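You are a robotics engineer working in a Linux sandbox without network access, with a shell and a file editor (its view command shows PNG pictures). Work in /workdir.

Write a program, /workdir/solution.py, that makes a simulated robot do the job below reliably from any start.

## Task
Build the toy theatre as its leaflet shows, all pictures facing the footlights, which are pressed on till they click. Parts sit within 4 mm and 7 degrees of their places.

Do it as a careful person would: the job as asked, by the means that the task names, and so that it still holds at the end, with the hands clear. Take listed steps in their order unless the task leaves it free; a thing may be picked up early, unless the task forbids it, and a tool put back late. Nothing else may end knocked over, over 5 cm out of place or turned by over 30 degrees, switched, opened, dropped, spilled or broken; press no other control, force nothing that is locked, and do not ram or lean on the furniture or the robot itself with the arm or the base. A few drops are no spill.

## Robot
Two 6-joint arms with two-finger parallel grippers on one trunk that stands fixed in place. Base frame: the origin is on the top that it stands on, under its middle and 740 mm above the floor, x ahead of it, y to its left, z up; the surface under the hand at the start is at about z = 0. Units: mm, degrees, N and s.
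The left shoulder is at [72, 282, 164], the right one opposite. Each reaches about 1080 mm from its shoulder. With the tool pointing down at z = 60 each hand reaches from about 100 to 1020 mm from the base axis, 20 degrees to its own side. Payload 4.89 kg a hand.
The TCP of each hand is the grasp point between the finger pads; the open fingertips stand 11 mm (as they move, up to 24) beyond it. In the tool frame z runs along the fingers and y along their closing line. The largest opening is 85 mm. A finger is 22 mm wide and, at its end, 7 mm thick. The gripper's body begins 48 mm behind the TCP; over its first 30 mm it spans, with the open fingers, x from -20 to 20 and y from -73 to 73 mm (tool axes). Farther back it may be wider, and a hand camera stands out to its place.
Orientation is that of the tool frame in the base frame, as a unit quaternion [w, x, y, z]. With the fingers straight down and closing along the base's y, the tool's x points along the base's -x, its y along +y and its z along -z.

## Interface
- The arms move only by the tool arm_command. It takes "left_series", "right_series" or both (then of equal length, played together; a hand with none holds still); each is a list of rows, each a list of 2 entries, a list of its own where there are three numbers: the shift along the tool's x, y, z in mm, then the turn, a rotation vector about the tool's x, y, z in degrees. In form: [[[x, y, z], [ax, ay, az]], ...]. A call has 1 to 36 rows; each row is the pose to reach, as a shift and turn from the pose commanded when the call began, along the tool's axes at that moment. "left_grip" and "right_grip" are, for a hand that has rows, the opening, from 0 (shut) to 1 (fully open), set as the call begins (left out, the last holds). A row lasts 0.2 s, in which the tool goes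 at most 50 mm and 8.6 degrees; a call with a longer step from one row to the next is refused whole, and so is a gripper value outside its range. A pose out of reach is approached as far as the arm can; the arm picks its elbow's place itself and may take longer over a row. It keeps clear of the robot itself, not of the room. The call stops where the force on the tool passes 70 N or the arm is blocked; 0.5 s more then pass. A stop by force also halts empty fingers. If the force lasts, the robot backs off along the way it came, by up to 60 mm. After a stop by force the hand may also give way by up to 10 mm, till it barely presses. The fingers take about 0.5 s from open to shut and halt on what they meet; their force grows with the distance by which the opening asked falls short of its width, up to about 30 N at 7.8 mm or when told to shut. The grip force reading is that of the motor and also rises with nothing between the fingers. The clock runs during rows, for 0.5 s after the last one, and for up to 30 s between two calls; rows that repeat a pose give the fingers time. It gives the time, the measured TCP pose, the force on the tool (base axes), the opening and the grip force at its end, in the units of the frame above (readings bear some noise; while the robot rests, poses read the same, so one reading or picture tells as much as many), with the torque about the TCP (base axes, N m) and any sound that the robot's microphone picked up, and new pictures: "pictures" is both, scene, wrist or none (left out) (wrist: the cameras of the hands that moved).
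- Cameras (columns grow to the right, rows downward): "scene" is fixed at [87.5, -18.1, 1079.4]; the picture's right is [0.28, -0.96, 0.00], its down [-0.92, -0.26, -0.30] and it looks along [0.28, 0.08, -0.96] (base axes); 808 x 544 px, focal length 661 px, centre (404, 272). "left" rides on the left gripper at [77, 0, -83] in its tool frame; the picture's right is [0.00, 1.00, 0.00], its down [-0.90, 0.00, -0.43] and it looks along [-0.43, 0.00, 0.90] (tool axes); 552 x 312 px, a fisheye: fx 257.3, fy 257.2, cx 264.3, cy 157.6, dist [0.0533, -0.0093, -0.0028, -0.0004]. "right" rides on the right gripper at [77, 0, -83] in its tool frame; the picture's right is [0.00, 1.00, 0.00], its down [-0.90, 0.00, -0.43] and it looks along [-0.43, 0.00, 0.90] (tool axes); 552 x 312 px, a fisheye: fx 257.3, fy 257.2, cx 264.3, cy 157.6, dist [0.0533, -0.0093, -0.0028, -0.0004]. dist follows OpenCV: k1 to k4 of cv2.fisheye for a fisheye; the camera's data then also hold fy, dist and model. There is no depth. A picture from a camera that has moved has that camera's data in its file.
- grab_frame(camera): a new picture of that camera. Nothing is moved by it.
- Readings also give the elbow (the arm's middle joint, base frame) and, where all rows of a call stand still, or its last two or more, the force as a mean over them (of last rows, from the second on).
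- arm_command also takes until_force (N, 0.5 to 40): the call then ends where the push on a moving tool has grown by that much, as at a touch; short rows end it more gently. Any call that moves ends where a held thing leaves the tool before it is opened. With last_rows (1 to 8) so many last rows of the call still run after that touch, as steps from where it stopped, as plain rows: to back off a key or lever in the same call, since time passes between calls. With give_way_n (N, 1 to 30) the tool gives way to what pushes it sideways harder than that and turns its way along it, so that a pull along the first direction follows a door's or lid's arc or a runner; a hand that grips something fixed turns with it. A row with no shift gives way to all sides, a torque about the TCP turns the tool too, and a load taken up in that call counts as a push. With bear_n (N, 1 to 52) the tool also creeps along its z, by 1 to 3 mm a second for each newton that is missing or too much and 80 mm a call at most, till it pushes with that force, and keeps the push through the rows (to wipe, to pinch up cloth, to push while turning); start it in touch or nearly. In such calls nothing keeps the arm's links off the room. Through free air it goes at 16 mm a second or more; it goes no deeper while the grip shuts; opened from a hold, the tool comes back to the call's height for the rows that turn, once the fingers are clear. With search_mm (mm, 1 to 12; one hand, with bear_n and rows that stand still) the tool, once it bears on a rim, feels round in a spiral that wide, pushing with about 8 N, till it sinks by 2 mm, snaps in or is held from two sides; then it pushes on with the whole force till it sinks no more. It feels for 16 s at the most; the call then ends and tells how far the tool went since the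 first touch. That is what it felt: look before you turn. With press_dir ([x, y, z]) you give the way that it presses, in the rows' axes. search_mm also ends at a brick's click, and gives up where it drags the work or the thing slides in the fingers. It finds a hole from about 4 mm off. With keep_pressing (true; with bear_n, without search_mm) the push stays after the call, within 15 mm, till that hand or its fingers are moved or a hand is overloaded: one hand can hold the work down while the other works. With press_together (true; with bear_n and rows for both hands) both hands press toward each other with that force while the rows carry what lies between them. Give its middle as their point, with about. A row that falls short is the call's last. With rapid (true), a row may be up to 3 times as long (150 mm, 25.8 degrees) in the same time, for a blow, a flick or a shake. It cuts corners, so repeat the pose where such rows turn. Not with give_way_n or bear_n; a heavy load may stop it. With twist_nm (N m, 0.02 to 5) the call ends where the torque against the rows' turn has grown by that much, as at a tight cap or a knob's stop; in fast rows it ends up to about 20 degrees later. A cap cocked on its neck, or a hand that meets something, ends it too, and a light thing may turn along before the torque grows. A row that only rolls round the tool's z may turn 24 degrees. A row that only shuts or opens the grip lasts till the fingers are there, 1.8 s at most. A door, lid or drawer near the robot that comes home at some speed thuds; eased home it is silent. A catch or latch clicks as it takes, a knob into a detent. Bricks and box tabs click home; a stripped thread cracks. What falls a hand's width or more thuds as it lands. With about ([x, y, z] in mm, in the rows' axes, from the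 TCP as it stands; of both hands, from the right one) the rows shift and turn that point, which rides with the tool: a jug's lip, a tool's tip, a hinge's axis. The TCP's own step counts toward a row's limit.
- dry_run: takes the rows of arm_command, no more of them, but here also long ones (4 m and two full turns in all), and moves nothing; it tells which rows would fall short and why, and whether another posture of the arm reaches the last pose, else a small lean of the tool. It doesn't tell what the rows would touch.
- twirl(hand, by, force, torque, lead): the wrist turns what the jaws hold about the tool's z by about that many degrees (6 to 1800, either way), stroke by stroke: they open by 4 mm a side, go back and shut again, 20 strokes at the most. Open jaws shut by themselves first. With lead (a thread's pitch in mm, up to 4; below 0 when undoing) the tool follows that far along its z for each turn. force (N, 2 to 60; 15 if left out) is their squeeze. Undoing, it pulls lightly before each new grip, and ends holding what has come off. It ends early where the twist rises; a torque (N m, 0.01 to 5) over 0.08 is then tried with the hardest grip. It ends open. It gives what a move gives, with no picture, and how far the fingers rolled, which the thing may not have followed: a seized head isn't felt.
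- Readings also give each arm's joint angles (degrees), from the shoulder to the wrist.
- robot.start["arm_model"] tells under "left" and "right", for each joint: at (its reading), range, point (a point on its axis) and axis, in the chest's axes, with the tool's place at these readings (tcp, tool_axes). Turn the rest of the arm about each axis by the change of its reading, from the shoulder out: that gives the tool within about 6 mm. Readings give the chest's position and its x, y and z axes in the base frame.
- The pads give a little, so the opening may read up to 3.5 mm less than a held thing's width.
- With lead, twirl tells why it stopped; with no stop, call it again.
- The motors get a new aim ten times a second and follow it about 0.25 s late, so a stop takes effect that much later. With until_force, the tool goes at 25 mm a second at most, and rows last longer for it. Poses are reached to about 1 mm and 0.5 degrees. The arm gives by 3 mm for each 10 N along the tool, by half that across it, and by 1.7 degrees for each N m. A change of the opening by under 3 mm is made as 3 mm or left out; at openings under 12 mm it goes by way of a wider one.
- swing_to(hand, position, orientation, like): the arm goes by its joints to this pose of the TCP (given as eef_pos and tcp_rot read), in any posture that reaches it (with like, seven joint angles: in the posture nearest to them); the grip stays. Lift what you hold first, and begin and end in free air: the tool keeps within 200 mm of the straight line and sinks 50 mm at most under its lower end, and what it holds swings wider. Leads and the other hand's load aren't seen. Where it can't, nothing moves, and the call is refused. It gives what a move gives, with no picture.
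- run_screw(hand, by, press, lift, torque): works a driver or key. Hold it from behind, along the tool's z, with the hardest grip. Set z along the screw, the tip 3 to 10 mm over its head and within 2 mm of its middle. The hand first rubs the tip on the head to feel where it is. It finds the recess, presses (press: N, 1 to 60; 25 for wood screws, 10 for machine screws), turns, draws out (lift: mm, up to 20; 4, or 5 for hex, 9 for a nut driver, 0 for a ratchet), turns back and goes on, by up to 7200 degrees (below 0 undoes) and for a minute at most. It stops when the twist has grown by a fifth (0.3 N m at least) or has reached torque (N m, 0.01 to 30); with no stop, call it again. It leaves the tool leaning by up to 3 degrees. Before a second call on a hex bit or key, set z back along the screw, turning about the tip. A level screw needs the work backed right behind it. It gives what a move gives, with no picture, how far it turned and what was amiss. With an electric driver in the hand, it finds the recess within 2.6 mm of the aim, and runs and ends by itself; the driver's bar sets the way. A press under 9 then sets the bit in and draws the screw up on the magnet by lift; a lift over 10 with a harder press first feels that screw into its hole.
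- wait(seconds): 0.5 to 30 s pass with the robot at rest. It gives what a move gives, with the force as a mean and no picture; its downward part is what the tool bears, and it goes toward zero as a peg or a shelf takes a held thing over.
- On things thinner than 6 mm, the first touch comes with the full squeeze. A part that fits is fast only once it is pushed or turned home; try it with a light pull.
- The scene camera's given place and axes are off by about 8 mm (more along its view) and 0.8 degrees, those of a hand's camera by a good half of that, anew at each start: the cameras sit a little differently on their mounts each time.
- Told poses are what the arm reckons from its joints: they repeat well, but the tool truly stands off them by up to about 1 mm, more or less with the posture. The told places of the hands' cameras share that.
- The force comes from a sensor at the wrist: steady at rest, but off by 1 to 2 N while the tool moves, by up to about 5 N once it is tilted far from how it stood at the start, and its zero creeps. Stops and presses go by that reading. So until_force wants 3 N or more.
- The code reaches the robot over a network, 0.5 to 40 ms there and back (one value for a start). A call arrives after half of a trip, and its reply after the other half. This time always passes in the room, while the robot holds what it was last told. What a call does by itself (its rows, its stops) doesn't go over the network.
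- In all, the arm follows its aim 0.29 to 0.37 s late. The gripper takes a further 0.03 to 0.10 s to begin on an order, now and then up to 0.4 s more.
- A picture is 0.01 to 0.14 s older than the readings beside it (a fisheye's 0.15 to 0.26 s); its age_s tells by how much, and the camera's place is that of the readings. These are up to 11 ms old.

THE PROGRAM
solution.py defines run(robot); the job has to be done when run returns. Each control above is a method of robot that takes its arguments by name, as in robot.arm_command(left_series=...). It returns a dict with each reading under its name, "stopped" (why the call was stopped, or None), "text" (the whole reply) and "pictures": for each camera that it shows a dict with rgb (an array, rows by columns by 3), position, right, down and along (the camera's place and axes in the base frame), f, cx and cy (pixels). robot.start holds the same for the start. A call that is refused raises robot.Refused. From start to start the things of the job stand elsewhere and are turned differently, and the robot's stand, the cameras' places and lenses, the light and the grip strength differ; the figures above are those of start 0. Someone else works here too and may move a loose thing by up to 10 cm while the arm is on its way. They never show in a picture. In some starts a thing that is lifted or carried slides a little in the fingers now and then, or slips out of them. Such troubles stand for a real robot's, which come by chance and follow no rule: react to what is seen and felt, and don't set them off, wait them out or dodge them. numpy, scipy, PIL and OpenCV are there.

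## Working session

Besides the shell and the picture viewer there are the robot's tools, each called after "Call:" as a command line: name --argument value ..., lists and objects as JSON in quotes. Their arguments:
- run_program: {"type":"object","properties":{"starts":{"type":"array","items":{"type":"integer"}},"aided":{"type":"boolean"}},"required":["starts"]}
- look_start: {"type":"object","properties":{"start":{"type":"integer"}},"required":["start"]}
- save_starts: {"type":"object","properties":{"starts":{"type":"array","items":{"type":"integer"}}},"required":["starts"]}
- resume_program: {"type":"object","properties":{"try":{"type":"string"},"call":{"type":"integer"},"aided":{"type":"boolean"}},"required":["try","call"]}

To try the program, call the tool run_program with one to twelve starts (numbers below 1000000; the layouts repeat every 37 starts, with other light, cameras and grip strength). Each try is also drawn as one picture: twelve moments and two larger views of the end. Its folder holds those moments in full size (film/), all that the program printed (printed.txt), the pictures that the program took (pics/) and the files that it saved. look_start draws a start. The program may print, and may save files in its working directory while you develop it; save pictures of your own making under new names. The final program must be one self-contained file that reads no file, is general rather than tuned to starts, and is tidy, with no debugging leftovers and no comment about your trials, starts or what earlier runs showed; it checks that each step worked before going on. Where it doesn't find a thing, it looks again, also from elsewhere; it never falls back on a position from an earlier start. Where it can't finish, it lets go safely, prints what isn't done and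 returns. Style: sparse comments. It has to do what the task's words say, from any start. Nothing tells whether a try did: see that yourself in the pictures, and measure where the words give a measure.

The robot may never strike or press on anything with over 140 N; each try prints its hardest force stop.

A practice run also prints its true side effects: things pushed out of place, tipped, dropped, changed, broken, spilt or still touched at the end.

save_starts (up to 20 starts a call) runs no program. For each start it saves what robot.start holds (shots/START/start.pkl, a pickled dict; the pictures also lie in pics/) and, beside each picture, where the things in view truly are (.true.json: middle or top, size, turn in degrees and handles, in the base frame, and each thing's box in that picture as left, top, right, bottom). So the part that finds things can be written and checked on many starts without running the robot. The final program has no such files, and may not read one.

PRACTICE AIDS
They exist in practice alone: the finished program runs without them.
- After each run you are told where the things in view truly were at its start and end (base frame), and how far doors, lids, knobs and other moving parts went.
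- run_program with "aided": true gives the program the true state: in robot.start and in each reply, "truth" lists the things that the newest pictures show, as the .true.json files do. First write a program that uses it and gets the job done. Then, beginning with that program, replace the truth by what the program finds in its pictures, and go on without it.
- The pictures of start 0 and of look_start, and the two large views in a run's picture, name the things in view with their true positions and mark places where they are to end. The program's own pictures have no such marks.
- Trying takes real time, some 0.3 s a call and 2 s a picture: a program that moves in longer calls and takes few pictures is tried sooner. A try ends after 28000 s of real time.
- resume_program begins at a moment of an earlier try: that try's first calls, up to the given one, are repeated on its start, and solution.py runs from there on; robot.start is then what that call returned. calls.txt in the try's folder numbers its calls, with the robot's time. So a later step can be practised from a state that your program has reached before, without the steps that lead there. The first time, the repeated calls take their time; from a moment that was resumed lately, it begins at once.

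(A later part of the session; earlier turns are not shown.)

```bash
cd /workdir; cat src/b_arm.py src/d_kit.py src/i_grasp.py
```

```text
# ---------------------------------------------------------------- arms

MIRROR = np.diag([1.0, -1.0, 1.0, 1.0])
SHOULDER_Z, UPPER, FORE, ASIDE, WRIST, TOOL = 164.0, 425.0, 392.0, 134.0, 100.0, 242.0
RADII = np.array([66.0, 62, 52, 58, 42, 44, 44, 42])
PLAY = np.array([0.6, 0.6, 0.7, 0.35, 0.35, 0.35])


class Blocked(Exception):
    """A step cannot go on as planned."""


class Missing(Blocked):
    """A search of the whole desk has shown no such part."""


class Lost(Blocked):
    """The held part has left the fingers."""

    def __init__(self, hand):
        super().__init__(f"it has slipped out of the {hand.name} hand")
        self.where = hand.T[:3, 3]


class Hand:
    """One arm: its readings, its kinematics and its basic moves."""

    def __init__(self, rig, name):
        self.rig, self.name = rig, name
        model = rig.last["arm_model"][name]
        self.flip = MIRROR if name == "left" else np.eye(4)
        self.base = np.array([*model["point"][0][:2], 0.0])
        self.limits = np.delete(np.array(model["range"], float), 2, 0) + [3, -3]
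        self.mount, self.cast = np.zeros(6), np.array([-0.03, -0.04])
        self.aim = self.T
        self.unloaded = np.zeros(3)
        self.load, self.held = [], np.eye(4)

    def reading(self, key):
        return self.rig.last[f"{self.name}_{key}"]

    @property
    def T(self):
        w, x, y, z = self.reading("tcp_rot")
        return pose(Rotation.from_quat([x, y, z, w]).as_matrix(), self.reading("eef_pos"))

    @property
    def q(self):
        return np.delete(np.array(self.reading("joint angles"), float), 2)

    @property
    def width(self):
        return float(self.reading("width"))

    @property
    def force(self):
        return np.array(self.rig.last.get(f"{self.name}_mean force", self.reading("wrist_force")), float)

    def frames(self, q):
        """Tool pose and the capsules (ends, radius) of the links."""
        a, b, c, d, e, f = np.radians(q)
        u, v = np.array([math.cos(a), math.sin(a), 0]), np.array([-math.sin(a), math.cos(a), 0])
        foot = apply(self.flip, self.base)
        top = foot + SHOULDER_Z * Z
        elbow = top + UPPER * (math.sin(b) * u + math.cos(b) * Z)
        wrist = elbow + FORE * (math.sin(b + c) * u + math.cos(b + c) * Z)
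        phi = b + c - d
        w, n = math.cos(phi) * u - math.sin(phi) * Z, -math.sin(phi) * u - math.cos(phi) * Z
        z = n * math.sin(e) + v * math.cos(e)
        x = -w * math.cos(f) + np.cross(z, -w) * math.sin(f)
        knuckle = wrist + ASIDE * v
        centre = knuckle + WRIST * w
        T = pose(np.column_stack([x, np.cross(z, x), z]), centre + TOOL * z)
        ends = np.array([[foot, top + 20 * Z], [top + 38 * v, top + 158 * v], [top + 138 * v, elbow + 138 * v],
                         [elbow + 27 * v, elbow + 147 * v], [elbow + 7 * v, wrist + 7 * v],
                         [wrist - 13 * v, wrist + 127 * v], [knuckle - 20 * w, centre], [centre - 20 * z, centre + 100 * z]])
        return self.flip @ T @ self.flip, apply(self.flip, ends)

    def fk(self, q):
        return self.frames(q)[0]

    def ik(self, T):
        """Joint angles with the elbow up and the wrist ahead of the forearm, or None."""
        T = self.flip @ T @ self.flip
        x, z = T[:3, 0], T[:3, 2]
        W = T[:3, 3] - TOOL * z - apply(self.flip, self.base) - SHOULDER_Z * Z
        r = math.hypot(W[0], W[1])
        if r < ASIDE + 8:
            return None
        a = math.atan2(W[1], W[0]) - math.asin(ASIDE / r)
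        u, v = np.array([math.cos(a), math.sin(a), 0]), np.array([-math.sin(a), math.cos(a), 0])
        e = math.acos(np.clip(z @ v, -1, 1))
        phi = math.atan2(-z @ u, -z[2])
        w = math.cos(phi) * u - math.sin(phi) * Z
        s, h = (W - WRIST * w) @ u, (W - WRIST * w)[2]
        k = (s * s + h * h - UPPER ** 2 - FORE ** 2) / (2 * UPPER * FORE)
        if not -1 < k < 0.985 or math.sin(e) < 0.25:
            return None
        c = math.acos(k)
        b = math.atan2(s, h) - math.atan2(FORE * math.sin(c), UPPER + FORE * k)
        q = np.degrees([a, b, c, b + c - phi, e, math.atan2(x @ np.cross(z, -w), -x @ w)])
        return q if np.all((q > self.limits[:, 0]) & (q < self.limits[:, 1])) else None

    def aside(self, T, up, out, ahead=0.0, wide=0.0):
        """The pose raised, moved away from the shoulder, moved ahead, and moved to this arm's side."""
        return shift(out * unit((T[:3, 3] - self.base) * (1, 1, 0)) + (ahead, wide * np.sign(self.base[1]), up)) @ T

    def play(self, poses, grip=None, look=False, rest=0, **options):
        """Go through the poses, one row each; `grip` is an opening in mm. Returns why it stopped, if it did."""
        poses = list(poses) + [poses[-1]] * (rest + 2 * look)
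        if grip is not None:
            options[f"{self.name}_grip"] = float(np.clip(grip / 85, 0, 1))
        stopped = None
        while poses and not stopped:
            start, rows = self.aim, []
            for T in poses[:36]:
                step = untwist(inv(start) @ T)
                if rows and norm(step[3:]) > 165:
                    break
                rows.append([step[:3].round(3).tolist(), step[3:].round(3).tolist()])
            way, poses = [start] + poses[:len(rows)], poses[len(rows):]
            if look and not poses:
                options["pictures"] = "wrist"
            stopped = self.rig.call("arm_command", **{f"{self.name}_series": rows}, **options)["stopped"]
            self.track(way, stopped, "bear_n" in options)
            if self.load and (self.width < 1.2 or "left the tool" in (stopped or "")):
                self.load = []
                raise Lost(self)
        return stopped

    def track(self, way, stopped, crept):
        """Keep count of the commanded pose, from which the next rows are reckoned."""
        T = self.T
        self.aim = way[-1]
        if stopped and "row's line" in stopped:
            self.aim = min((B for A, C in zip(way, way[1:]) for B in between(A, C, 0.2)),
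                           key=lambda B: norm(B[:3, 3] - T[:3, 3]))
        off = untwist(inv(self.aim) @ T)
        if crept or (stopped and "row's line" not in stopped) or norm(off[:3]) > 6:
            self.aim = T
        elif norm(self.force - self.unloaded) < 2.5:
            slack = np.clip(off, -PLAY, PLAY)
            self.aim = self.aim @ twist(off - 0.85 * slack)

    def line(self, goal, step=40.0, **options):
        return self.play(between(self.aim, goal, step), **options)

    def reach(self, goal, step=20.0, **options):
        """A straight move in free air, made good if it ends off the goal."""
        for _ in range(3):
            stopped = self.line(goal, step, **options)
            if stopped or np.all(np.abs(untwist(inv(goal) @ self.T)) < 1.2 * PLAY):
                break
        return stopped

    def grip(self, width):
        self.play([self.aim], grip=width, rest=3)

    def view(self):
        picture = self.rig.last.get("pictures", {}).get(self.name)
        if picture is None:
            picture = self.rig.call("grab_frame", camera=self.name)["pictures"][self.name]
        return View(picture, self.mount, self.cast, self.bulk(False) + self.rig.other(self).bulk())

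    def bulk(self, camera=True):
        """The arm and its load as boxes that block a view."""
        out = moved(self.T, gripper_boxes(self.width, camera) + self.load)
        for (a, b), r in zip(self.frames(self.q)[1], RADII):
            z = unit(b - a)
            x = unit(np.cross(z, (0.3, 0.9, 0.1)))
            out.append((pose(np.column_stack([x, np.cross(z, x), z]), (a + b) / 2), np.array([r, r, norm(b - a) / 2 + 10])))
        return out


def between(A, B, step=40.0):
    """Poses on the straight way from A to B, without A."""
    d = untwist(inv(A) @ B)
    n = max(1, math.ceil(max(norm(d[:3]) / step, norm(d[3:]) / min(7.5, step))))
    return [A @ twist(d * i / n) for i in range(1, n + 1)]


class Rig:
    """The robot with its latest readings."""

    def __init__(self, robot):
        self.robot, self.last, self.snaps = robot, dict(robot.start), 0
        self.left, self.right = Hand(self, "left"), Hand(self, "right")

    def call(self, name, **arguments):
        reply = getattr(self.robot, name)(**arguments)
        if name == "grab_frame":
            self.last["pictures"] = {**self.last.get("pictures", {}), **reply["pictures"]}
        elif name != "dry_run":
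            self.last = {"arm_model": self.last["arm_model"], **reply}
            self.snaps += any("heard" in line and ("snap" in line or "click" in line) for line in reply["text"].splitlines())
        return reply

    def other(self, hand):
        return self.right if hand is self.left else self.left


# ---------------------------------------------------------------- the kit
# Each thing's own axes: x to the back, y to the left, z up; pictures face -x. A part's origin is under its foot.

DECK, BOARD, BLOCK, TAB, SEAT = 20.0, 9.0, 23.0, 14.0, 7.0
STUDS = [(-80, 40), (-80, -40)]
SOCKETS = [(-78, 98), (-78, -98)]
STUD, PILLAR_TOP, PEG_TOP, BEAM = 7.0, 118.0, 136.0, 8.0


class Flat:
    """A panel or figure: its outline (y, z) above the tab, its slots, and the height at which the fingertips take it."""

    def __init__(self, name, rack, stored, slot, tab, grasp, outline):
        self.name, self.rack, self.stored, self.slot, self.tab, self.grasp = name, rack, stored, slot, tab, grasp
        self.outline = np.array(outline, float)
        lo, hi = self.outline.min(0), self.outline.max(0)
        self.height = hi[1]
        self.boxes = [box((-1.5, lo[0], TAB), (1.5, hi[0], hi[1])), box((-1.5, -tab, 0), (1.5, tab, TAB))]

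    def rows(self, view, T):
        """Edges of the face that is turned to the camera."""
        x = math.copysign(1.5, apply(inv(T), view.T[:3, 3])[0])
        tab = [(self.tab, TAB), (self.tab, 0), (-self.tab, 0), (-self.tab, TAB)]
        return np.vstack([edges([(x, y, z) for y, z in self.outline], 2.0),
                          edges([(x, y, z) for y, z in tab], 2.0, closed=False)])


def skyline(heights):
    return [(-84, TAB), (84, TAB)] + list(zip(np.linspace(84, -84, len(heights)), heights))


FLATS = {part.name: part for part in [
    Flat("waves", "panels", (-105, -60), (-52, 0), 50, 16.5, skyline([30, 36] * 5 + [30])),
    Flat("houses", "panels", (-35, -60), (14, 0), 50, 22, skyline([50, 62, 50, 64, 50, 62, 50, 64, 50, 62, 50])),
    Flat("hills", "panels", (35, -60), (58, 0), 50, 42, skyline([78, 86, 88, 80, 74, 76, 86, 90, 84])),
    Flat("sky", "panels", (105, -60), (80, 0), 50, 78, skyline([106, 111.3, 115, 117.3, 118, 117.3, 115, 111.3, 106])),
    Flat("whale", "figures", (25, 80), (-30, -26), 11, 18,
         [(-16, 14), (22, 14), (27, 30), (24, 44), (14, 50), (0, 48), (-12, 42), (-13, 54), (-26, 56)]),
    Flat("boat", "figures", (25, -20), (-30, 40), 11, 25, [(-14, 14), (14, 14), (25, 38), (0, 70), (-25, 38)]),
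    Flat("lighthouse", "figures", (95, 40), (-8, -64), 11, 54, [(-15, 14), (15, 14), (8, 88), (0, 98), (-8, 88)]),
    Flat("clock tower", "figures", (95, 110), (36, 5), 11, 62, [(-12, 14), (12, 14), (12, 84), (0, 102), (-12, 84)]),
    Flat("fir tree", "figures", (95, -30), (36, 60), 11, 58,
         [(-12, 14), (12, 14), (4, 26), (4, 49), (18, 49), (0, 100), (-18, 49), (-4, 49), (-4, 26)])]}


def rings(profile, count=28):
    a = np.linspace(0, 2 * np.pi, count, endpoint=False)
    return np.array([(r * c, r * s, z) for r, z in profile for c, s in zip(np.cos(a), np.sin(a))])


def corners(lo, hi):
    return np.array(list(itertools.product(*zip(lo, hi))), float)


class Solid:
    """A part made of convex pieces, known by its outline and its marks; the pads bear on it at the heights `waist`."""

    def __init__(self, name, pieces, waist=(), marks=()):
        self.name, self.pieces, self.waist, self.marks = name, pieces, waist, list(marks)
        self.boxes = [box(piece.min(0), piece.max(0)) for piece in pieces]
        self.points = np.vstack(pieces)
        self.height = self.points[:, 2].max()

    def hulls(self, view, T):
        shown = [view.project(apply(T, piece)).astype(np.float32) for piece in self.pieces]
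        order = [cv2.convexHull(uv, returnPoints=False).ravel() for uv in shown]
        return [(piece[k], uv[k]) for piece, uv, k in zip(self.pieces, shown, order)]

    def rows(self, view, T):
        hulls, out = self.hulls(view, T), list(self.marks)
        for i, (P, _) in enumerate(hulls):
            rows = edges(P, 1.5, margin=0.1)
            for j, (_, other) in enumerate(hulls):
                if j != i and len(rows):
                    rows = rows[[cv2.pointPolygonTest(other, (float(u), float(v)), True) < -0.7
                                 for u, v in view.project(apply(T, rows[:, :3]))]]
            out.append(rows.reshape(-1, 7))
        return np.vstack(out)


FOOTLIGHT = Solid("footlight", [rings([(8, 0), (8, 9), (6.9, 13.6), (3.7, 17)])], (2.5, 4.5, 6.5, 8.5))
FINIAL = Solid("finial", [rings([(7.9, 0), (7.9, 12), (5.8, 15)]), rings([(5.8, 15), (8.4, 21.3), (6.5, 26), (1, 31)])], (6, 10, 21, 21))
PILLAR = Solid("pillar", [corners((-6, -6, 0), (6, 6, TAB)), corners((-8.7, -8.7, TAB), (8.7, 8.7, PILLAR_TOP)),
                          rings([(3.8, PILLAR_TOP), (3.8, PEG_TOP - 3), (2.5, PEG_TOP)], 16)])
STORED = {**{name: (part, part.rack, part.stored) for name, part in FLATS.items()},
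          "pillar 1": (PILLAR, "figures", (25, -115)), "pillar 2": (PILLAR, "figures", (95, -115))}
CREST = [(78.5, BEAM), (78.5, 21), (41, 35), (0, 42), (-41, 35), (-78.5, 21), (-78.5, BEAM)]
HEADER = Solid("header", [corners((-11, -110, 0), (11, 110, BEAM)),
                          np.array([(x, y, z) for x in (-2, 2) for y, z in CREST], float)],
               marks=[edges(rings([(4.5, BEAM)], 16) + y * Y, 1.5, margin=0.1) for _, y in SOCKETS])
PARTS = {**{name: part for name, (part, _, _) in STORED.items()}, "header": HEADER}

HOLES = ([(*part.slot, 1.8, part.tab + 0.5) for part in FLATS.values()] + [(*p, 6.3, 6.3) for p in SOCKETS])
STAGE_ROWS = np.vstack([edges(rectangle(*hole, DECK), 3.0, sign=-1) for hole in HOLES]
                       + [edges(rectangle(0, 0, 98, 112, DECK), 4.0)])
STAGE_BOXES = [box((-98, -112, 0), (98, 112, DECK))] + [box((x - 3, y - 3, DECK), (x + 3, y + 3, DECK + 8)) for x, y in STUDS]
RACK_HOLES = {name: edges(rectangle(*place, *((6.3, 6.3) if part is PILLAR else (1.8, part.tab + 0.5)), BLOCK), 2.0, sign=-1)
              for name, (part, _, place) in STORED.items()}
BLOCKS = {"panels": (0, -60, 119, 64), "figures": (60, 0, 49, 137)}
RACK_BOXES = {name: [box((-140, -160, 0), (140, 160, BOARD)), box((x - dx, y - dy, BOARD), (x + dx, y + dy, BLOCK))]
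              for name, (x, y, dx, dy) in BLOCKS.items()}


# ---------------------------------------------------------------- taking footlights and finials

OPEN = 28.0
SAFE_TILT = {FOOTLIGHT: 28, FINIAL: 12}


def pinch(solid, T, yaw, lean, tip_over=0.0):
    """Tool pose on the part's waist, and by how much the pads cover that.

    The pads stay off the floor, also once the hand has tipped the part over by that angle."""
    R = down((0, 0, 0), yaw, lean)
    x, y, z = R[:3, :3].T
    P = apply(T, solid.points)
    waist = np.vstack([apply(T, np.outer(solid.waist, Z)) + k * np.cross(y, T[:3, 2]) for k in (-2, 2)])
    across = np.arange(-10, 10.1, 0.5)
    tips = waist.mean(0) + np.outer(across, x)
    tips += np.outer(np.min([(tips @ up - 11 * abs(up @ x) - (P @ up).min() - 1.3) / -(up @ z)
                             for up in (Z, apply(turn(y, -tip_over), Z))], 0), z)
    offsets = tips[:, None] - waist
    cover = np.minimum(np.minimum(11 - np.abs(offsets @ x), offsets @ z), 4).mean(1) - 0.02 * np.abs(across)
    return shift(tips[cover.argmax()] - tip_z(16) * z) @ R, float(cover.max())


def knob_grasps(solid, T):
    """Ways to take the part by its waist: cost, tool pose, opening, and the lean for setting it down (None: fit it at once)."""
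    axis, tilt = T[:3, 2], angle(T[:3, 2], Z)
    heading = math.degrees(math.atan2(axis[1], axis[0]))
    yaws = (heading, heading + 180) if 5 < tilt < 175 else range(0, 360, 15)
    options = []
    for yaw, lean in itertools.product(yaws, (0, -10, 10, -20, 20, -30, 30, 45, 60)):
        if tilt < 1 and lean == 0:
            G = pinch(solid, T, yaw, 0)[0]
            options += [(abs(x) / 4 - 5, G @ shift(x, 0, 0), OPEN, None) for x in (0, -4, 4)]
            continue
        signed = math.degrees(math.atan2(axis @ turn(Z, yaw)[:3, 0], axis[2]))
        choices = []
        for release in {lean, *range(-30, 66, 5)}:
            after = abs(wrap(signed + release - lean))
            if after <= SAFE_TILT[solid]:
                cost = 2 * after / SAFE_TILT[solid]
            elif tilt > 110 and 75 < after < 102:
                cost = 10 + abs(after - 90) / 10
            else:
                continue
            G, cover = pinch(solid, T, yaw, lean, release - lean)
            if cover > 1.2:
                choices.append((cost + 1.5 * (4 - cover) + (abs(lean) + abs(release)) / 60, G, OPEN, release))
        options += sorted(choices, key=lambda option: option[0])[:2]
    return sorted(options, key=lambda option: option[0])


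def rough_grasps(solid, T):
    """Ways to take the part from any side, only to move it into the open."""
    P = apply(T, solid.points)
    middle, floor = apply(T, (0, 0, solid.height / 2)), P[:, 2].min()
    options = []
    for yaw, lean, x, room in itertools.product(range(0, 360, 15), (0, 15, -15, 30, 45, 60), (0, -4, 4, -7, 7), (11, 6)):
        R = down((0, 0, 0), yaw, lean)
        span, askew = np.ptp(P @ R[:3, 1]), abs(T[:3, 2] @ R[:3, 1])
        tip = middle + x * R[:3, 0]
        tip += R[:3, 2] * (tip[2] - 11 * abs(R[2, 0]) - floor - 1.3) / -R[2, 2]
        if (tip - middle) @ R[:3, 2] > 2.5 and not (solid is FINIAL and 0.55 < askew < 0.95):
            cost = abs(lean) / 30 + abs(x) / 3 + 4 * min(askew, 0.3 + math.sqrt(1.001 - askew ** 2)) - room / 3
            options.append((cost, shift(tip - tip_z(span) * R[:3, 2]) @ R, round(span + room), lean))
    return sorted(options, key=lambda option: option[0])
```

```bash
cd /workdir; cat dev/show.sh; cat dev/v1.py; ls runs/025_start27 | head -20; dev/show.sh 025_start27 300 360 200 | cut -c1-220
```

```text
#!/bin/bash
# show.sh RUN FROM TO
sed -n "/^$2 t/,/^$3 t/p" /workdir/runs/$1/calls.log | sed -E "s/'(left|right)_series': '([0-9]+r) [^']*'/\1\2/; s/ M\[[^]]*\]//; s/the force on the tool changed.*/FC/; s/'press_dir[^]]*\]//; s/ t[0-9.]+ arm_//; s/'pictures': 'wrist'/P/; s/'(left|right)_grip': ([0-9.]{3,4})[0-9]*/g\2/; s/'until_force': /uf/; s/stopped in row [0-9]+ \([a-z ]*\)://; s/ F\[[^]]*, ([^],]*)\]/ F\1/" | cut -c1-${4:-150}
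exec(open('/workdir/dev/load.py').read())
run=sys.argv[1]; V=stored(run); ims=[]
for n in map(int,sys.argv[2:]):
    v=V[n]; items=[]
    ims.append(draw(v,items,1.6))
sheet(ims,2)
calls.log
calls.txt
film
film.png
pics
printed.txt
snaps.pkl
solution.py
views.pkl
300 {right3r, uf5} -> [212.1, -62.1, 111.6] w18.0 F-0.3  FC
#    err [0.5, 0.7, 0.1, -0.1, -0.1, 0.0]
301 {right4r, g0.37} -> [212.2, -63.1, 111.4] w31.6 F-1.5 
302 {right8r, P} -> [211.8, -62.9, 188.0] w32.0 F-1.3 
# refit . stage => 0.94
# refine 1v T(212.1,-62.7,7.0|y1.0 t0) => [T(212.1,-62.9,7.1|y0.9 t0) 0.94]
# confirm right pillar 2 => True
# PRINT pillar 2: in place
# SNAP header at call 302
303 {right21r} -> [172.2, -88.7, 198.5] w32.0 F-1.8 
304 {right9r, P} -> [146.2, -151.0, 116.3] w31.6 F-1.4 
305 {right22r} -> [173.9, -122.8, 151.3] w31.6 F-0.9 
306 {right12r, P} -> [154.4, -187.3, 115.9] w31.6 F-0.1 
# fit_header 2v T(143.0,-171.0,0.0|y80.0 t0) => [T(141.8,-177.9,8.6|y85.5 t4) 0.64]
# painted_side 2v => 1.00
307 {right8r, P} -> [162.5, -174.6, 115.9] w31.6 F-1.2 
# fit_header 3v T(143.0,-171.0,0.0|y80.0 t0) => [T(141.6,-177.7,8.2|y85.6 t4) 0.73]
# painted_side 3v => 1.00
# find header => [T(141.6,-177.7,8.2|y85.6 t4) loose header 19]
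308 {right21r, g0.21} -> [145.8, -179.1, 101.8] w18.0 F-1.0 
309 {right4r, g0.21, P} -> [143.6, -179.3, 100.6] w18.0 F-0.9 
# refine 1v T(141.6,-177.7,8.2|y85.6 t4) => [T(141.6,-177.6,8.2|y85.8 t4) 0.89]
# > take right header loose header 19 T(144.2,-179.1,45.3|y176.1 t171)
310 {right1r} -> [143.6, -179.3, 100.6] w18.0 F-0.6 
311 {right12r, uf8} -> [144.1, -179.0, 45.8] w17.6 F-0.2 
312 {right1r} -> [144.0, -179.1, 45.7] w17.6 F0.0 
313 {right4r, g0.0} -> [144.0, -179.1, 45.9] w4.0 F2.2 
314 {right6r} -> [144.1, -179.9, 98.0] w4.0 F-1.9 
# > insert right header
315 {right18r, P} -> [250.3, 30.5, 217.9] w4.0 F-0.2 
# refit . stage => 1.00
316 {right3r} -> [209.7, 31.2, 217.6] w4.0 F-1.7 
317 {right3r, uf10, P} -> [209.9, 31.0, 215.2] w4.0 F-1.4 
#    err [-0.2, 0.1, 52.7, 0.1, 0.1, 0.0]
# refit . stage => 1.00
318 {right1r} -> [209.5, 38.8, 213.2] w4.0 F-0.8 
319 {right31r, uf16} -> [210.5, 39.0, 171.1] w4.0 F1.1  FC
#    err [0.9, 8.8, 8.6, 0.6, -0.2, 0.0]
320 {right1r} -> [209.3, 38.2, 175.2] w4.0 F-1.7 
321 {right1r} -> [209.8, 30.4, 174.8] w4.0 F-1.4 
322 {right13r, uf4} -> [209.8, 30.9, 171.2] w4.0 F-0.5  FC
#    err [0.0, 0.4, 18.1, 0.1, -0.2, 0.0]
323 {right18r, , 'bear_n': 4} -> [210.2, 30.7, 170.9] w4.0 F2.5 
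#    err [0.5, 0.2, 17.8, 0.1, -0.3, -0.1]
324 {right12r, uf5} -> [210.3, 30.8, 170.7] w4.0 F0.6  FC
#    err [0.6, 0.3, 17.6, 0.2, -0.2, -0.1]
325 {right2r, , 'bear_n': 8, 'search_mm': 3} -> [212.1, 31.0, 170.6] w4.0 F7.2 the right tool went since the first touch: [2.1, -0.1, -0.1]
#    err [2.4, 0.4, 17.4, -0.0, -0.3, -0.4]
326 {right5r} -> [211.8, 30.6, 187.4] w4.0 F-1.3 
327 {right4r} -> [211.9, 30.6, 206.2] w4.0 F-1.2 
328 {right3r, uf10, P} -> [209.9, 30.5, 205.3] w4.0 F-0.4 
#    err [-0.1, -0.1, 52.1, 0.0, 0.2, 0.1]
# refit . stage => 1.00
329 {right1r} -> [209.4, 39.3, 203.6] w4.0 F-0.9 
330 {right31r, uf16} -> [209.6, 39.4, 171.3] w4.0 F0.7  FC
#    err [-0.0, 8.3, 18.2, 0.2, 0.1, 0.2]
331 {right1r} -> [209.7, 39.2, 175.0] w4.0 F-0.9 
332 {right1r} -> [209.0, 31.1, 174.8] w4.0 F-1.0 
333 {right13r, uf4} -> [209.0, 31.2, 170.8] w4.0 F0.4  FC
#    err [-0.7, 0.1, 17.5, 0.1, -0.0, 0.2]
334 {right18r, , 'bear_n': 4} -> [209.1, 31.0, 170.7] w4.0 F4.0 
#    err [-0.5, -0.1, 17.4, 0.0, -0.1, 0.2]
335 {right11r, uf5} -> [209.5, 31.0, 170.8] w4.0 F0.7  FC
#    err [-0.2, -0.1, 17.5, 0.1, -0.0, 0.2]
336 {right2r, , 'bear_n': 8, 'search_mm': 4} -> [210.8, 32.6, 170.5] w4.0 F6.8 the right tool went since the first touch: [1.0, 1.2, -0.1]
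#    err [1.1, 1.4, 17.2, 0.0, 0.1, -0.3]
337 {right6r} -> [210.0, 32.5, 187.0] w4.0 F-1.0 
338 {right4r} -> [209.8, 32.5, 206.2] w4.0 F-1.2 
# > relocate right stage
339 {right2r} -> [210.3, 32.0, 269.6] w4.0 F-1.6 
340 {right14r, P} -> [260.3, 37.2, 291.7] w4.0 F-1.5 
# match => [T(287.0,37.0,0.0|y0.7 t0) 0.42]
# settle 1v T(287.0,37.0,0.0|y0.7 t0) => [T(288.1,36.5,0.0|y0.8 t0) 0.99]
# refit . stage => 0.99
341 {right14r, P} -> [249.8, 30.5, 218.1] w4.0 F-0.6 
# refit . stage => 0.99
342 {right3r} -> [209.8, 31.2, 217.6] w4.0 F-1.2 
343 {right5r, uf10, P} -> [210.0, 31.2, 206.6] w4.0 F-0.9 
#    err [-0.1, 0.1, 53.3, 0.1, 0.3, -0.0]
# refit . stage => 1.00
344 {right1r} -> [209.7, 38.1, 204.1] w4.0 F-1.3 
345 {right31r, uf16} -> [210.9, 38.4, 170.9] w4.0 F0.4  FC
#    err [1.0, 8.2, 17.6, 0.3, -0.0, -0.0]
346 {right1r} -> [209.6, 38.3, 174.7] w4.0 F-1.9 
347 {right1r} -> [209.9, 32.8, 174.7] w4.0 F-1.2 
348 {right13r, uf4} -> [209.8, 33.4, 170.8] w4.0 F0.5  FC
#    err [-0.2, 3.1, 17.9, 0.1, -0.0, -0.0]
349 {right18r, , 'bear_n': 4} -> [209.3, 33.2, 170.6] w4.0 F3.0 
#    err [-0.7, 2.9, 17.7, 0.1, -0.0, -0.0]
350 {right12r, uf5} -> [209.5, 33.2, 170.7] w4.0 F-0.1  FC
#    err [-0.5, 3.0, 17.8, 0.2, -0.1, -0.0]
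351 {right2r, , 'bear_n': 8, 'search_mm': 5} -> [205.3, 35.6, 170.8] w4.0 F7.0 the right tool went since the first touch: [-4.6, 2.1, 0.0]
#    err [-4.5, 5.4, 17.9, 0.1, -0.4, 0.1]
352 {right5r} -> [205.0, 34.9, 187.1] w4.0 F-1.1 
353 {right4r} -> [204.9, 35.0, 206.4] w4.0 F-1.1 
354 {right4r, uf10, P} -> [210.6, 30.1, 205.0] w4.0 F-0.9 
#    err [0.3, -0.4, 52.1, -0.3, 0.4, -0.1]
# refit . stage => 1.00
355 {right1r} -> [210.1, 39.0, 202.8] w4.0 F-0.9 
356 {right1r} -> [210.1, 39.2, 203.9] w4.0 F-0.8 
357 {right31r, uf16} -> [210.3, 38.7, 171.0] w4.0 F0.8  FC
#    err [0.4, 8.2, 18.1, 0.5, 0.2, -0.3]
358 {right1r} -> [210.5, 39.1, 174.8] w4.0 F-0.9 
359 {right1r} -> [209.5, 28.5, 174.6] w4.0 F-0.7 
360 {right13r, uf4} -> [209.7, 27.9, 170.8] w4.0 F0.1  FC
```

```bash
cd /workdir; rm -f tmp/a.png; python dev/v1.py 025_start27 309 317 328 343
```

```text
(no output)
```

View /workdir/tmp/a.png

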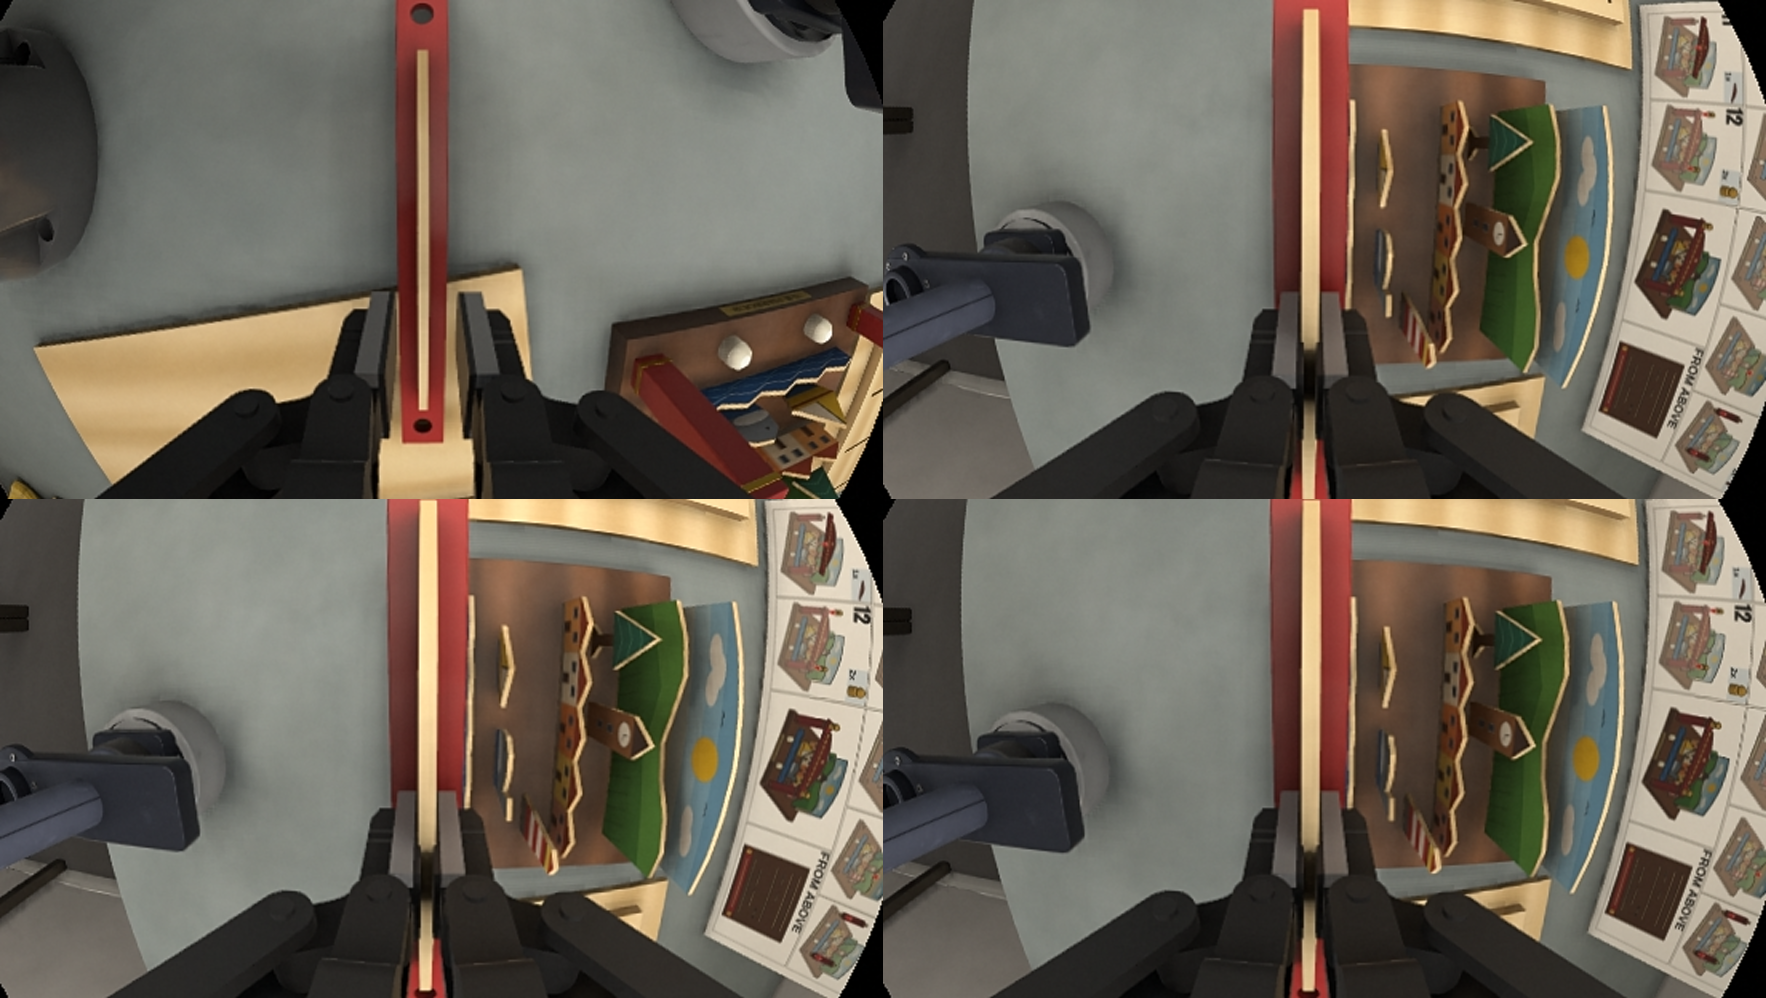

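```bash
cd /workdir; grep -n "SNAP fir\|PRINT" runs/025_start25/calls.log | sed -n 8,20p; a=$(grep "SNAP fir" runs/025_start25/calls.log | awk '{print $NF}'); dev/show.sh 025_start25 $((a+10)) $((a+50)) 130
```

```text
411:# PRINT hills: in place
452:# PRINT clock tower: in place
453:# SNAP fir tree at call 251
642:# PRINT fir tree: it does not go home
812:# PRINT fir tree: it does not go home
992:# PRINT fir tree: it does not go home
1177:# PRINT fir tree: it does not go home
1367:# PRINT fir tree: it does not go home
1559:# PRINT fir tree: it does not go home
1560:# PRINT Stopped: it does not go home. Not done: fir tree, sky, pillar 1, pillar 2, header, finial 1, finial 2.
261 {right2r} -> [360.8, 92.4, 229.1] w2.8 F0.0 
262 {right21r, uf10, P} -> [360.7, 93.1, 136.9] w2.8 F0.2 
#    err [-0.2, -0.1, 48.1, -0.2, 0.2, 0.0]
# refit . stage => 0.89
263 {right1r} -> [364.4, 92.1, 135.1] w2.8 F0.2 
264 {right29r, uf16} -> [365.0, 93.4, 84.7] w2.8 F13.6 
#    err [4.1, 1.3, -4.1, 0.2, 0.1, -0.0]
265 {right1r} -> [364.2, 92.7, 84.8] w2.8 F4.6 
266 {right1r} -> [360.2, 92.4, 83.3] w2.8 F2.0 
267 {right1r} -> [360.0, 92.5, 87.4] w2.8 F0.6 
268 {right1r} -> [359.9, 92.2, 88.6] w2.8 F0.2 
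269 {right11r, uf4} -> [360.3, 92.5, 83.3] w2.8 F0.6  FC
#    err [-0.4, -0.3, 11.6, 0.0, -0.0, -0.0]
270 {right18r, , 'bear_n': 4} -> [359.9, 92.0, 73.4] w2.8 F1.8 
#    err [-0.8, -1.0, 1.7, -0.2, -0.0, -0.0]
271 {right4r, uf5} -> [360.2, 92.2, 73.4] w2.8 F1.6  FC
#    err [-0.5, -0.8, 1.7, -0.2, -0.0, -0.0]
272 {right5r, uf10} -> [360.7, 92.5, 73.5] w2.8 F2.6  FC
#    err [-0.0, -0.5, 1.8, -0.2, -0.0, -0.0]
273 {right4r} -> [360.1, 92.1, 88.0] w2.8 F0.4 
274 {right6r} -> [360.0, 92.1, 120.2] w2.8 F0.2 
275 {right3r, uf10, P} -> [360.9, 92.2, 120.2] w2.8 F0.2 
#    err [0.1, -0.7, 48.5, -0.1, 0.1, -0.0]
# refit . stage => 1.00
276 {right1r} -> [363.5, 92.2, 118.2] w2.8 F0.6 
277 {right29r, uf16} -> [363.8, 92.4, 75.5] w2.8 F1.9  FC
#    err [4.2, 0.7, 3.8, 0.1, 0.1, 0.4]
278 {right1r} -> [362.7, 92.0, 79.6] w2.8 F0.0 
279 {right1r} -> [359.3, 91.8, 79.5] w2.8 F0.5 
280 {right11r, uf4} -> [359.6, 92.3, 73.5] w2.8 F0.7  FC
#    err [0.2, 0.4, 11.0, 0.2, -0.2, -0.0]
281 {right18r, , 'bear_n': 4} -> [359.5, 92.0, 72.6] w2.8 F3.5 
#    err [0.2, -0.1, 10.1, 0.0, -0.2, -0.0]
282 {right8r, uf5} -> [359.6, 92.1, 72.5] w2.8 F1.4  FC
#    err [0.6, 0.0, 10.0, 0.0, -0.5, -0.0]
283 {right18r, , 'bear_n': 4} -> [359.3, 92.3, 72.2] w2.8 F3.5 
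#    err [0.2, -0.1, 9.7, -0.2, -0.4, 0.1]
284 {right8r, uf5} -> [359.4, 92.4, 72.1] w2.8 F1.9  FC
#    err [0.5, 0.1, 9.6, -0.1, -0.7, -0.0]
285 {right9r, uf10} -> [359.7, 92.5, 72.3] w2.8 F2.3  FC
#    err [0.3, 0.4, 9.8, 0.0, -0.2, -0.0]
286 {right4r} -> [359.3, 92.4, 86.7] w2.8 F-0.1 
287 {right4r} -> [359.7, 91.5, 110.4] w2.8 F0.4 
# > relocate right stage
288 {right4r} -> [359.9, 91.7, 270.4] w2.8 F0.4 
289 {right14r, P} -> [291.7, 34.9, 292.3] w2.8 F0.5 
# match => [T(319.0,33.0,0.0|y-4.4 t0) 0.49]
# settle 1v T(319.0,33.0,0.0|y-4.4 t0) => [T(318.6,33.5,0.0|y-4.3 t0) 0.98]
# refit . stage => 0.96
290 {right14r, P} -> [399.6, 90.4, 228.9] w2.8 F0.8 
# refit . stage => 1.00
291 {right2r} -> [359.9, 91.4, 229.3] w2.8 F0.6 
292 {right26r, uf10, P} -> [360.0, 91.3, 111.0] w2.8 F0.7 
#    err [0.5, 0.0, 48.5, 0.1, 0.1, 0.2]
# refit . stage => 0.97
293 {right1r} -> [362.6, 90.2, 108.9] w2.8 F0.8 
294 {right29r, uf16} -> [363.1, 90.7, 75.4] w2.8 F1.3  FC
#    err [3.9, 0.5, 12.9, 0.1, 0.1, 0.1]
295 {right1r} -> [362.5, 90.5, 79.4] w2.8 F-0.1 
296 {right1r} -> [359.1, 93.3, 79.2] w2.8 F0.6 
297 {right11r, uf4} -> [359.3, 93.1, 73.8] w2.8 F0.7  FC
#    err [-0.2, 2.5, 11.4, -0.0, 0.2, 0.1]
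298 {right18r, , 'bear_n': 4} -> [359.1, 93.5, 73.0] w2.8 F3.3 
#    err [-0.1, 2.9, 10.6, 0.0, -0.2, 0.2]
299 {right8r, uf5} -> [359.2, 93.5, 73.0] w2.8 F1.7  FC
#    err [0.2, 2.9, 10.6, 0.0, -0.3, 0.1]
300 {right18r, , 'bear_n': 4} -> [359.0, 93.5, 72.6] w2.8 F3.5 
#    err [-0.0, 3.1, 10.2, 0.2, -0.3, -0.2]
301 {right8r, uf5} -> [359.3, 93.6, 72.7] w2.8 F1.9  FC
```

```bash
cd /workdir; sed -n 765,790p runs/025_start17/calls.log | cut -c1-200; echo; sed -n 107,150p runs/025_start29/calls.log | sed -E "s/'(left|right)_series': '([0-9]+r) [^']*'/\1\2/; s/ M\[[^]]*\]//" | cut -c1-170
```

```text
 [0.44 0.25]]
408 t1053.7 arm_ {'right_series': '18r [19.3, -56.1, -17.4, -14.8, -0.0, -88.8]', 'pictures': 'wrist'} -> [430.0, -400.0, 100.0] w16.1 F[-0.4, -0.7, 0.7] M[0.11, -0.05, -0.01] 
409 t1057.3 arm_ {'right_series': '14r [-2.1, 2.1, 0.3, 14.9, -0.0, 88.8]', 'pictures': 'wrist'} -> [431.6, -397.8, 100.1] w16.1 F[-0.2, -0.3, 0.2] M[0.07, -0.04, 0.0] 
# fit_knob 2v finial [ 432.  -400.    38.5] => [T(447.1,-382.1,31.5|y57.8 t90) 0.31 0.02]
# coverage 2v finial => [[0.05 0.01]
 [0.01 0.01]]
410 t1061.6 arm_ {'right_series': '14r [83.2, -32.0, -216.4, -7.5, 7.5, -89.8]'} -> [399.9, -280.1, 300.0] w16.1 F[-0.2, -0.1, -0.2] M[0.03, -0.03, -0.02] 
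411 t1064.6 arm_ {'left_series': '11r [-11.8, 206.0, 222.6, 0.0, -9.5, 0.0]', 'pictures': 'wrist'} -> [431.8, 586.1, 77.4] w25.9 F[0.3, 0.1, 0.1] M[-0.01, 0.03, -0.01] 
412 t1068.2 arm_ {'left_series': '14r [-2.1, 2.1, 0.4, 14.8, 0.0, 88.7]', 'pictures': 'wrist'} -> [433.7, 588.3, 77.4] w25.9 F[0.5, -0.3, -0.6] M[0.04, 0.02, -0.03] 
# fit_knob 2v finial [434.  586.   15.5] => [T(435.0,587.7,-0.0|y0.0 t2) 0.23 0.03]
# coverage 2v finial => [[0.   0.02]
 [0.   0.  ]]
# PRINT finial 2: no loose finial is in sight
# > back_off
413 t1071.4 arm_ {'left_series': '4r [-7.4, -0.2, -44.4, 0.0, 0.0, 0.0]', 'until_force': 12} -> [433.6, 588.2, 122.5] w25.9 F[0.1, -0.6, -1.2] M[0.06, -0.05, -0.04] 
# > move [ 305.11 -191.73    9.  ] 70
414 t1075.9 arm_ {'left_series': '18r [-541.9, -31.3, -12.7, 0.6, 19.8, -45.2]', 'pictures': 'wrist'} -> [401.7, 55.8, 224.6] w25.9 F[0.7, 0.8, -0.4] M[-0.05, 0.08, 0.01] 
# heaps 1v 40 => []
415 t1080.5 arm_ {'left_series': '14r [-14.0, -12.9, -2.7, 17.9, 0.0, -88.2]', 'pictures': 'wrist'} -> [403.6, 36.8, 224.3] w25.9 F[0.5, -0.2, -0.9] M[0.04, 0.04, -0.06] 
# heaps 2v 40 => []
416 t1086.7 arm_ {'left_series': '20r [-22.8, 9.7, -4.7, -26.9, 0.1, 132.3]', 'pictures': 'wrist'} -> [412.9, 59.6, 225.0] w25.9 F[0.0, 0.7, -0.2] M[-0.06, -0.02, 0.0] 
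# heaps 3v 40 => []
# PRINT Stopped: the cloth is not where it was. Not done: finial 2.
417 t1091.3 arm_ {'left_series': '12r [328.8, 7.0, -10.3, 9.0, -9.0, -89.7]'} -> [420.1, 379.9, 300.0] w25.9 F[0.5, 0.4, 0.0] M[-0.02, 0.04, -0.02] 

# SNAP footlight 2 at call 53
54 t151.1 arm_ {left23r} -> [220.6, 347.1, 150.3] w26.0 F[0.2, 0.2, 0.0] 
55 t153.4 arm_ {left8r, 'pictures': 'wrist'} -> [212.0, 373.3, 98.2] w26.0 F[0.3, 0.7, 0.3] 
56 t155.9 arm_ {left8r, 'pictures': 'wrist'} -> [239.6, 385.0, 97.3] w26.0 F[0.3, 0.8, 0.3] 
# fit_knob 2v footlight [212.  412.   17.5] => [T(214.2,416.4,16.7|y-89.7 t88) 0.68 0.03]
# coverage 2v footlight => [[0.87 0.82]
 [0.06 0.06]]
57 t159.7 arm_ {left11r, 'pictures': 'wrist'} -> [284.1, 408.0, 134.9] w26.0 F[0.4, 0.5, 0.3] 
# fit_knob 3v footlight [214.27 407.92  17.5 ] => [T(214.2,416.5,16.7|y-89.7 t88) 0.64 0.02]
# coverage 3v footlight => [[0.87 0.82 0.86]
 [0.06 0.06 0.  ]]
# find footlight => [T(214.2,416.5,16.9|y-89.5 t90) loose footlight 16]
DRY left hand would fall short: row 6 (row 6: the arm would meet the robot's body; short by 8.0 mm and 0.0 degrees; no clear posture reaches the last pose from here; it d
DRY left hand would fall short: row 6 (row 6: the arm would meet the robot's body; short by 8.0 mm and 0.0 degrees; no clear posture reaches the last pose from here; it d
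DRY left hand would fall short: row 7 (row 7: the arm would meet the robot's body; short by 8.0 mm and 0.0 degrees; no clear posture reaches the last pose from here; it d
# NOWAY left T(215.4,408.0,66.7|y-0.0 t165)
DRY left hand would fall short: row 4, 5, 6 (row 4: the arm would meet the robot's body; short by 42.0 mm and 0.0 degrees; no clear posture reaches the last pose from her
DRY left hand would fall short: row 4, 5, 6 (row 4: the arm would meet the robot's body; short by 42.0 mm and 0.0 degrees; no clear posture reaches the last pose from her
DRY left hand would fall short: row 4, 5, 6, 7 (row 4: the arm would meet the robot's body; short by 28.0 mm and 0.0 degrees; no clear posture reaches the last pose from 
# NOWAY left T(212.3,408.0,66.7|y-0.0 t165)
DRY left hand would fall short: row 4, 5, 6 (row 4: the arm would meet the robot's body; short by 42.0 mm and 0.0 degrees; no clear posture reaches the last pose from her
DRY left hand would fall short: row 4, 5, 6 (row 4: the arm would meet the robot's body; short by 42.0 mm and 0.0 degrees; no clear posture reaches the last pose from her
DRY left hand would fall short: row 4, 5, 6, 7 (row 4: the arm would meet the robot's body; short by 28.0 mm and 0.0 degrees; no clear posture reaches the last pose from 
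# NOWAY left T(212.3,408.0,66.7|y-0.0 t165)
# PRINT footlight 2: no hand can take it where it lies
# > back_off
58 t172.4 arm_ {left4r, 'until_force': 12} -> [283.9, 407.9, 179.6] w26.0 F[0.3, 0.1, -0.8] 
59 t176.5 arm_ {left16r, 'pictures': 'wrist'} -> [214.2, 378.2, 97.8] w26.0 F[0.4, 1.1, 0.6] 
60 t179.0 arm_ {left8r, 'pictures': 'wrist'} -> [241.4, 389.2, 97.2] w26.0 F[-0.1, 0.6, 0.4] 
# fit_knob 2v footlight [214.18 416.49  17.5 ] => [T(213.6,403.9,16.8|y88.5 t89) 0.63 0.12]
# coverage 2v footlight => [[0.82 0.85]
 [0.06 0.06]]
61 t182.8 arm_ {left11r, 'pictures': 'wrist'} -> [283.3, 412.2, 134.6] w26.0 F[0.3, 0.1, 0.7] 
# fit_knob 3v footlight [214.02 412.41  17.5 ] => [T(213.7,403.7,17.2|y-90.0 t90) 0.59 0.00]
# coverage 3v footlight => [[0.82 0.84 0.83]
 [0.07 0.06 0.  ]]
# find footlight => [T(213.7,403.7,17.1|y88.4 t90) loose footlight 17]
DRY left hand would fall short: row 6 (row 6: the arm would meet the robot's body; short by 9.0 mm and 0.0 degrees; no clear posture reaches the last pose from here; it d
DRY left hand would fall short: row 6 (row 6: the arm would meet the robot's body; short by 9.0 mm and 0.0 degrees; no clear posture reaches the last pose from here; it d
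DRY left hand would fall short: row 7 (row 7: the arm would meet the robot's body; short by 9.0 mm and 0.0 degrees; no clear posture reaches the last pose from here; it d
# NOWAY left T(215.0,412.2,66.9|y-0.0 t165)
DRY left hand would fall short: row 4, 5, 6 (row 4: the arm would meet the robot's body; short by 34.0 mm and 0.0 degrees; no clear posture reaches the last pose from her
DRY left hand would fall short: row 4, 5, 6 (row 4: the arm would meet the robot's body; short by 34.0 mm and 0.0 degrees; no clear posture reaches the last pose from her
DRY left hand would fall short: row 5, 6, 7 (row 5: the arm would meet the robot's body; short by 41.0 mm and 0.0 degrees; no clear posture reaches the last pose from her
```

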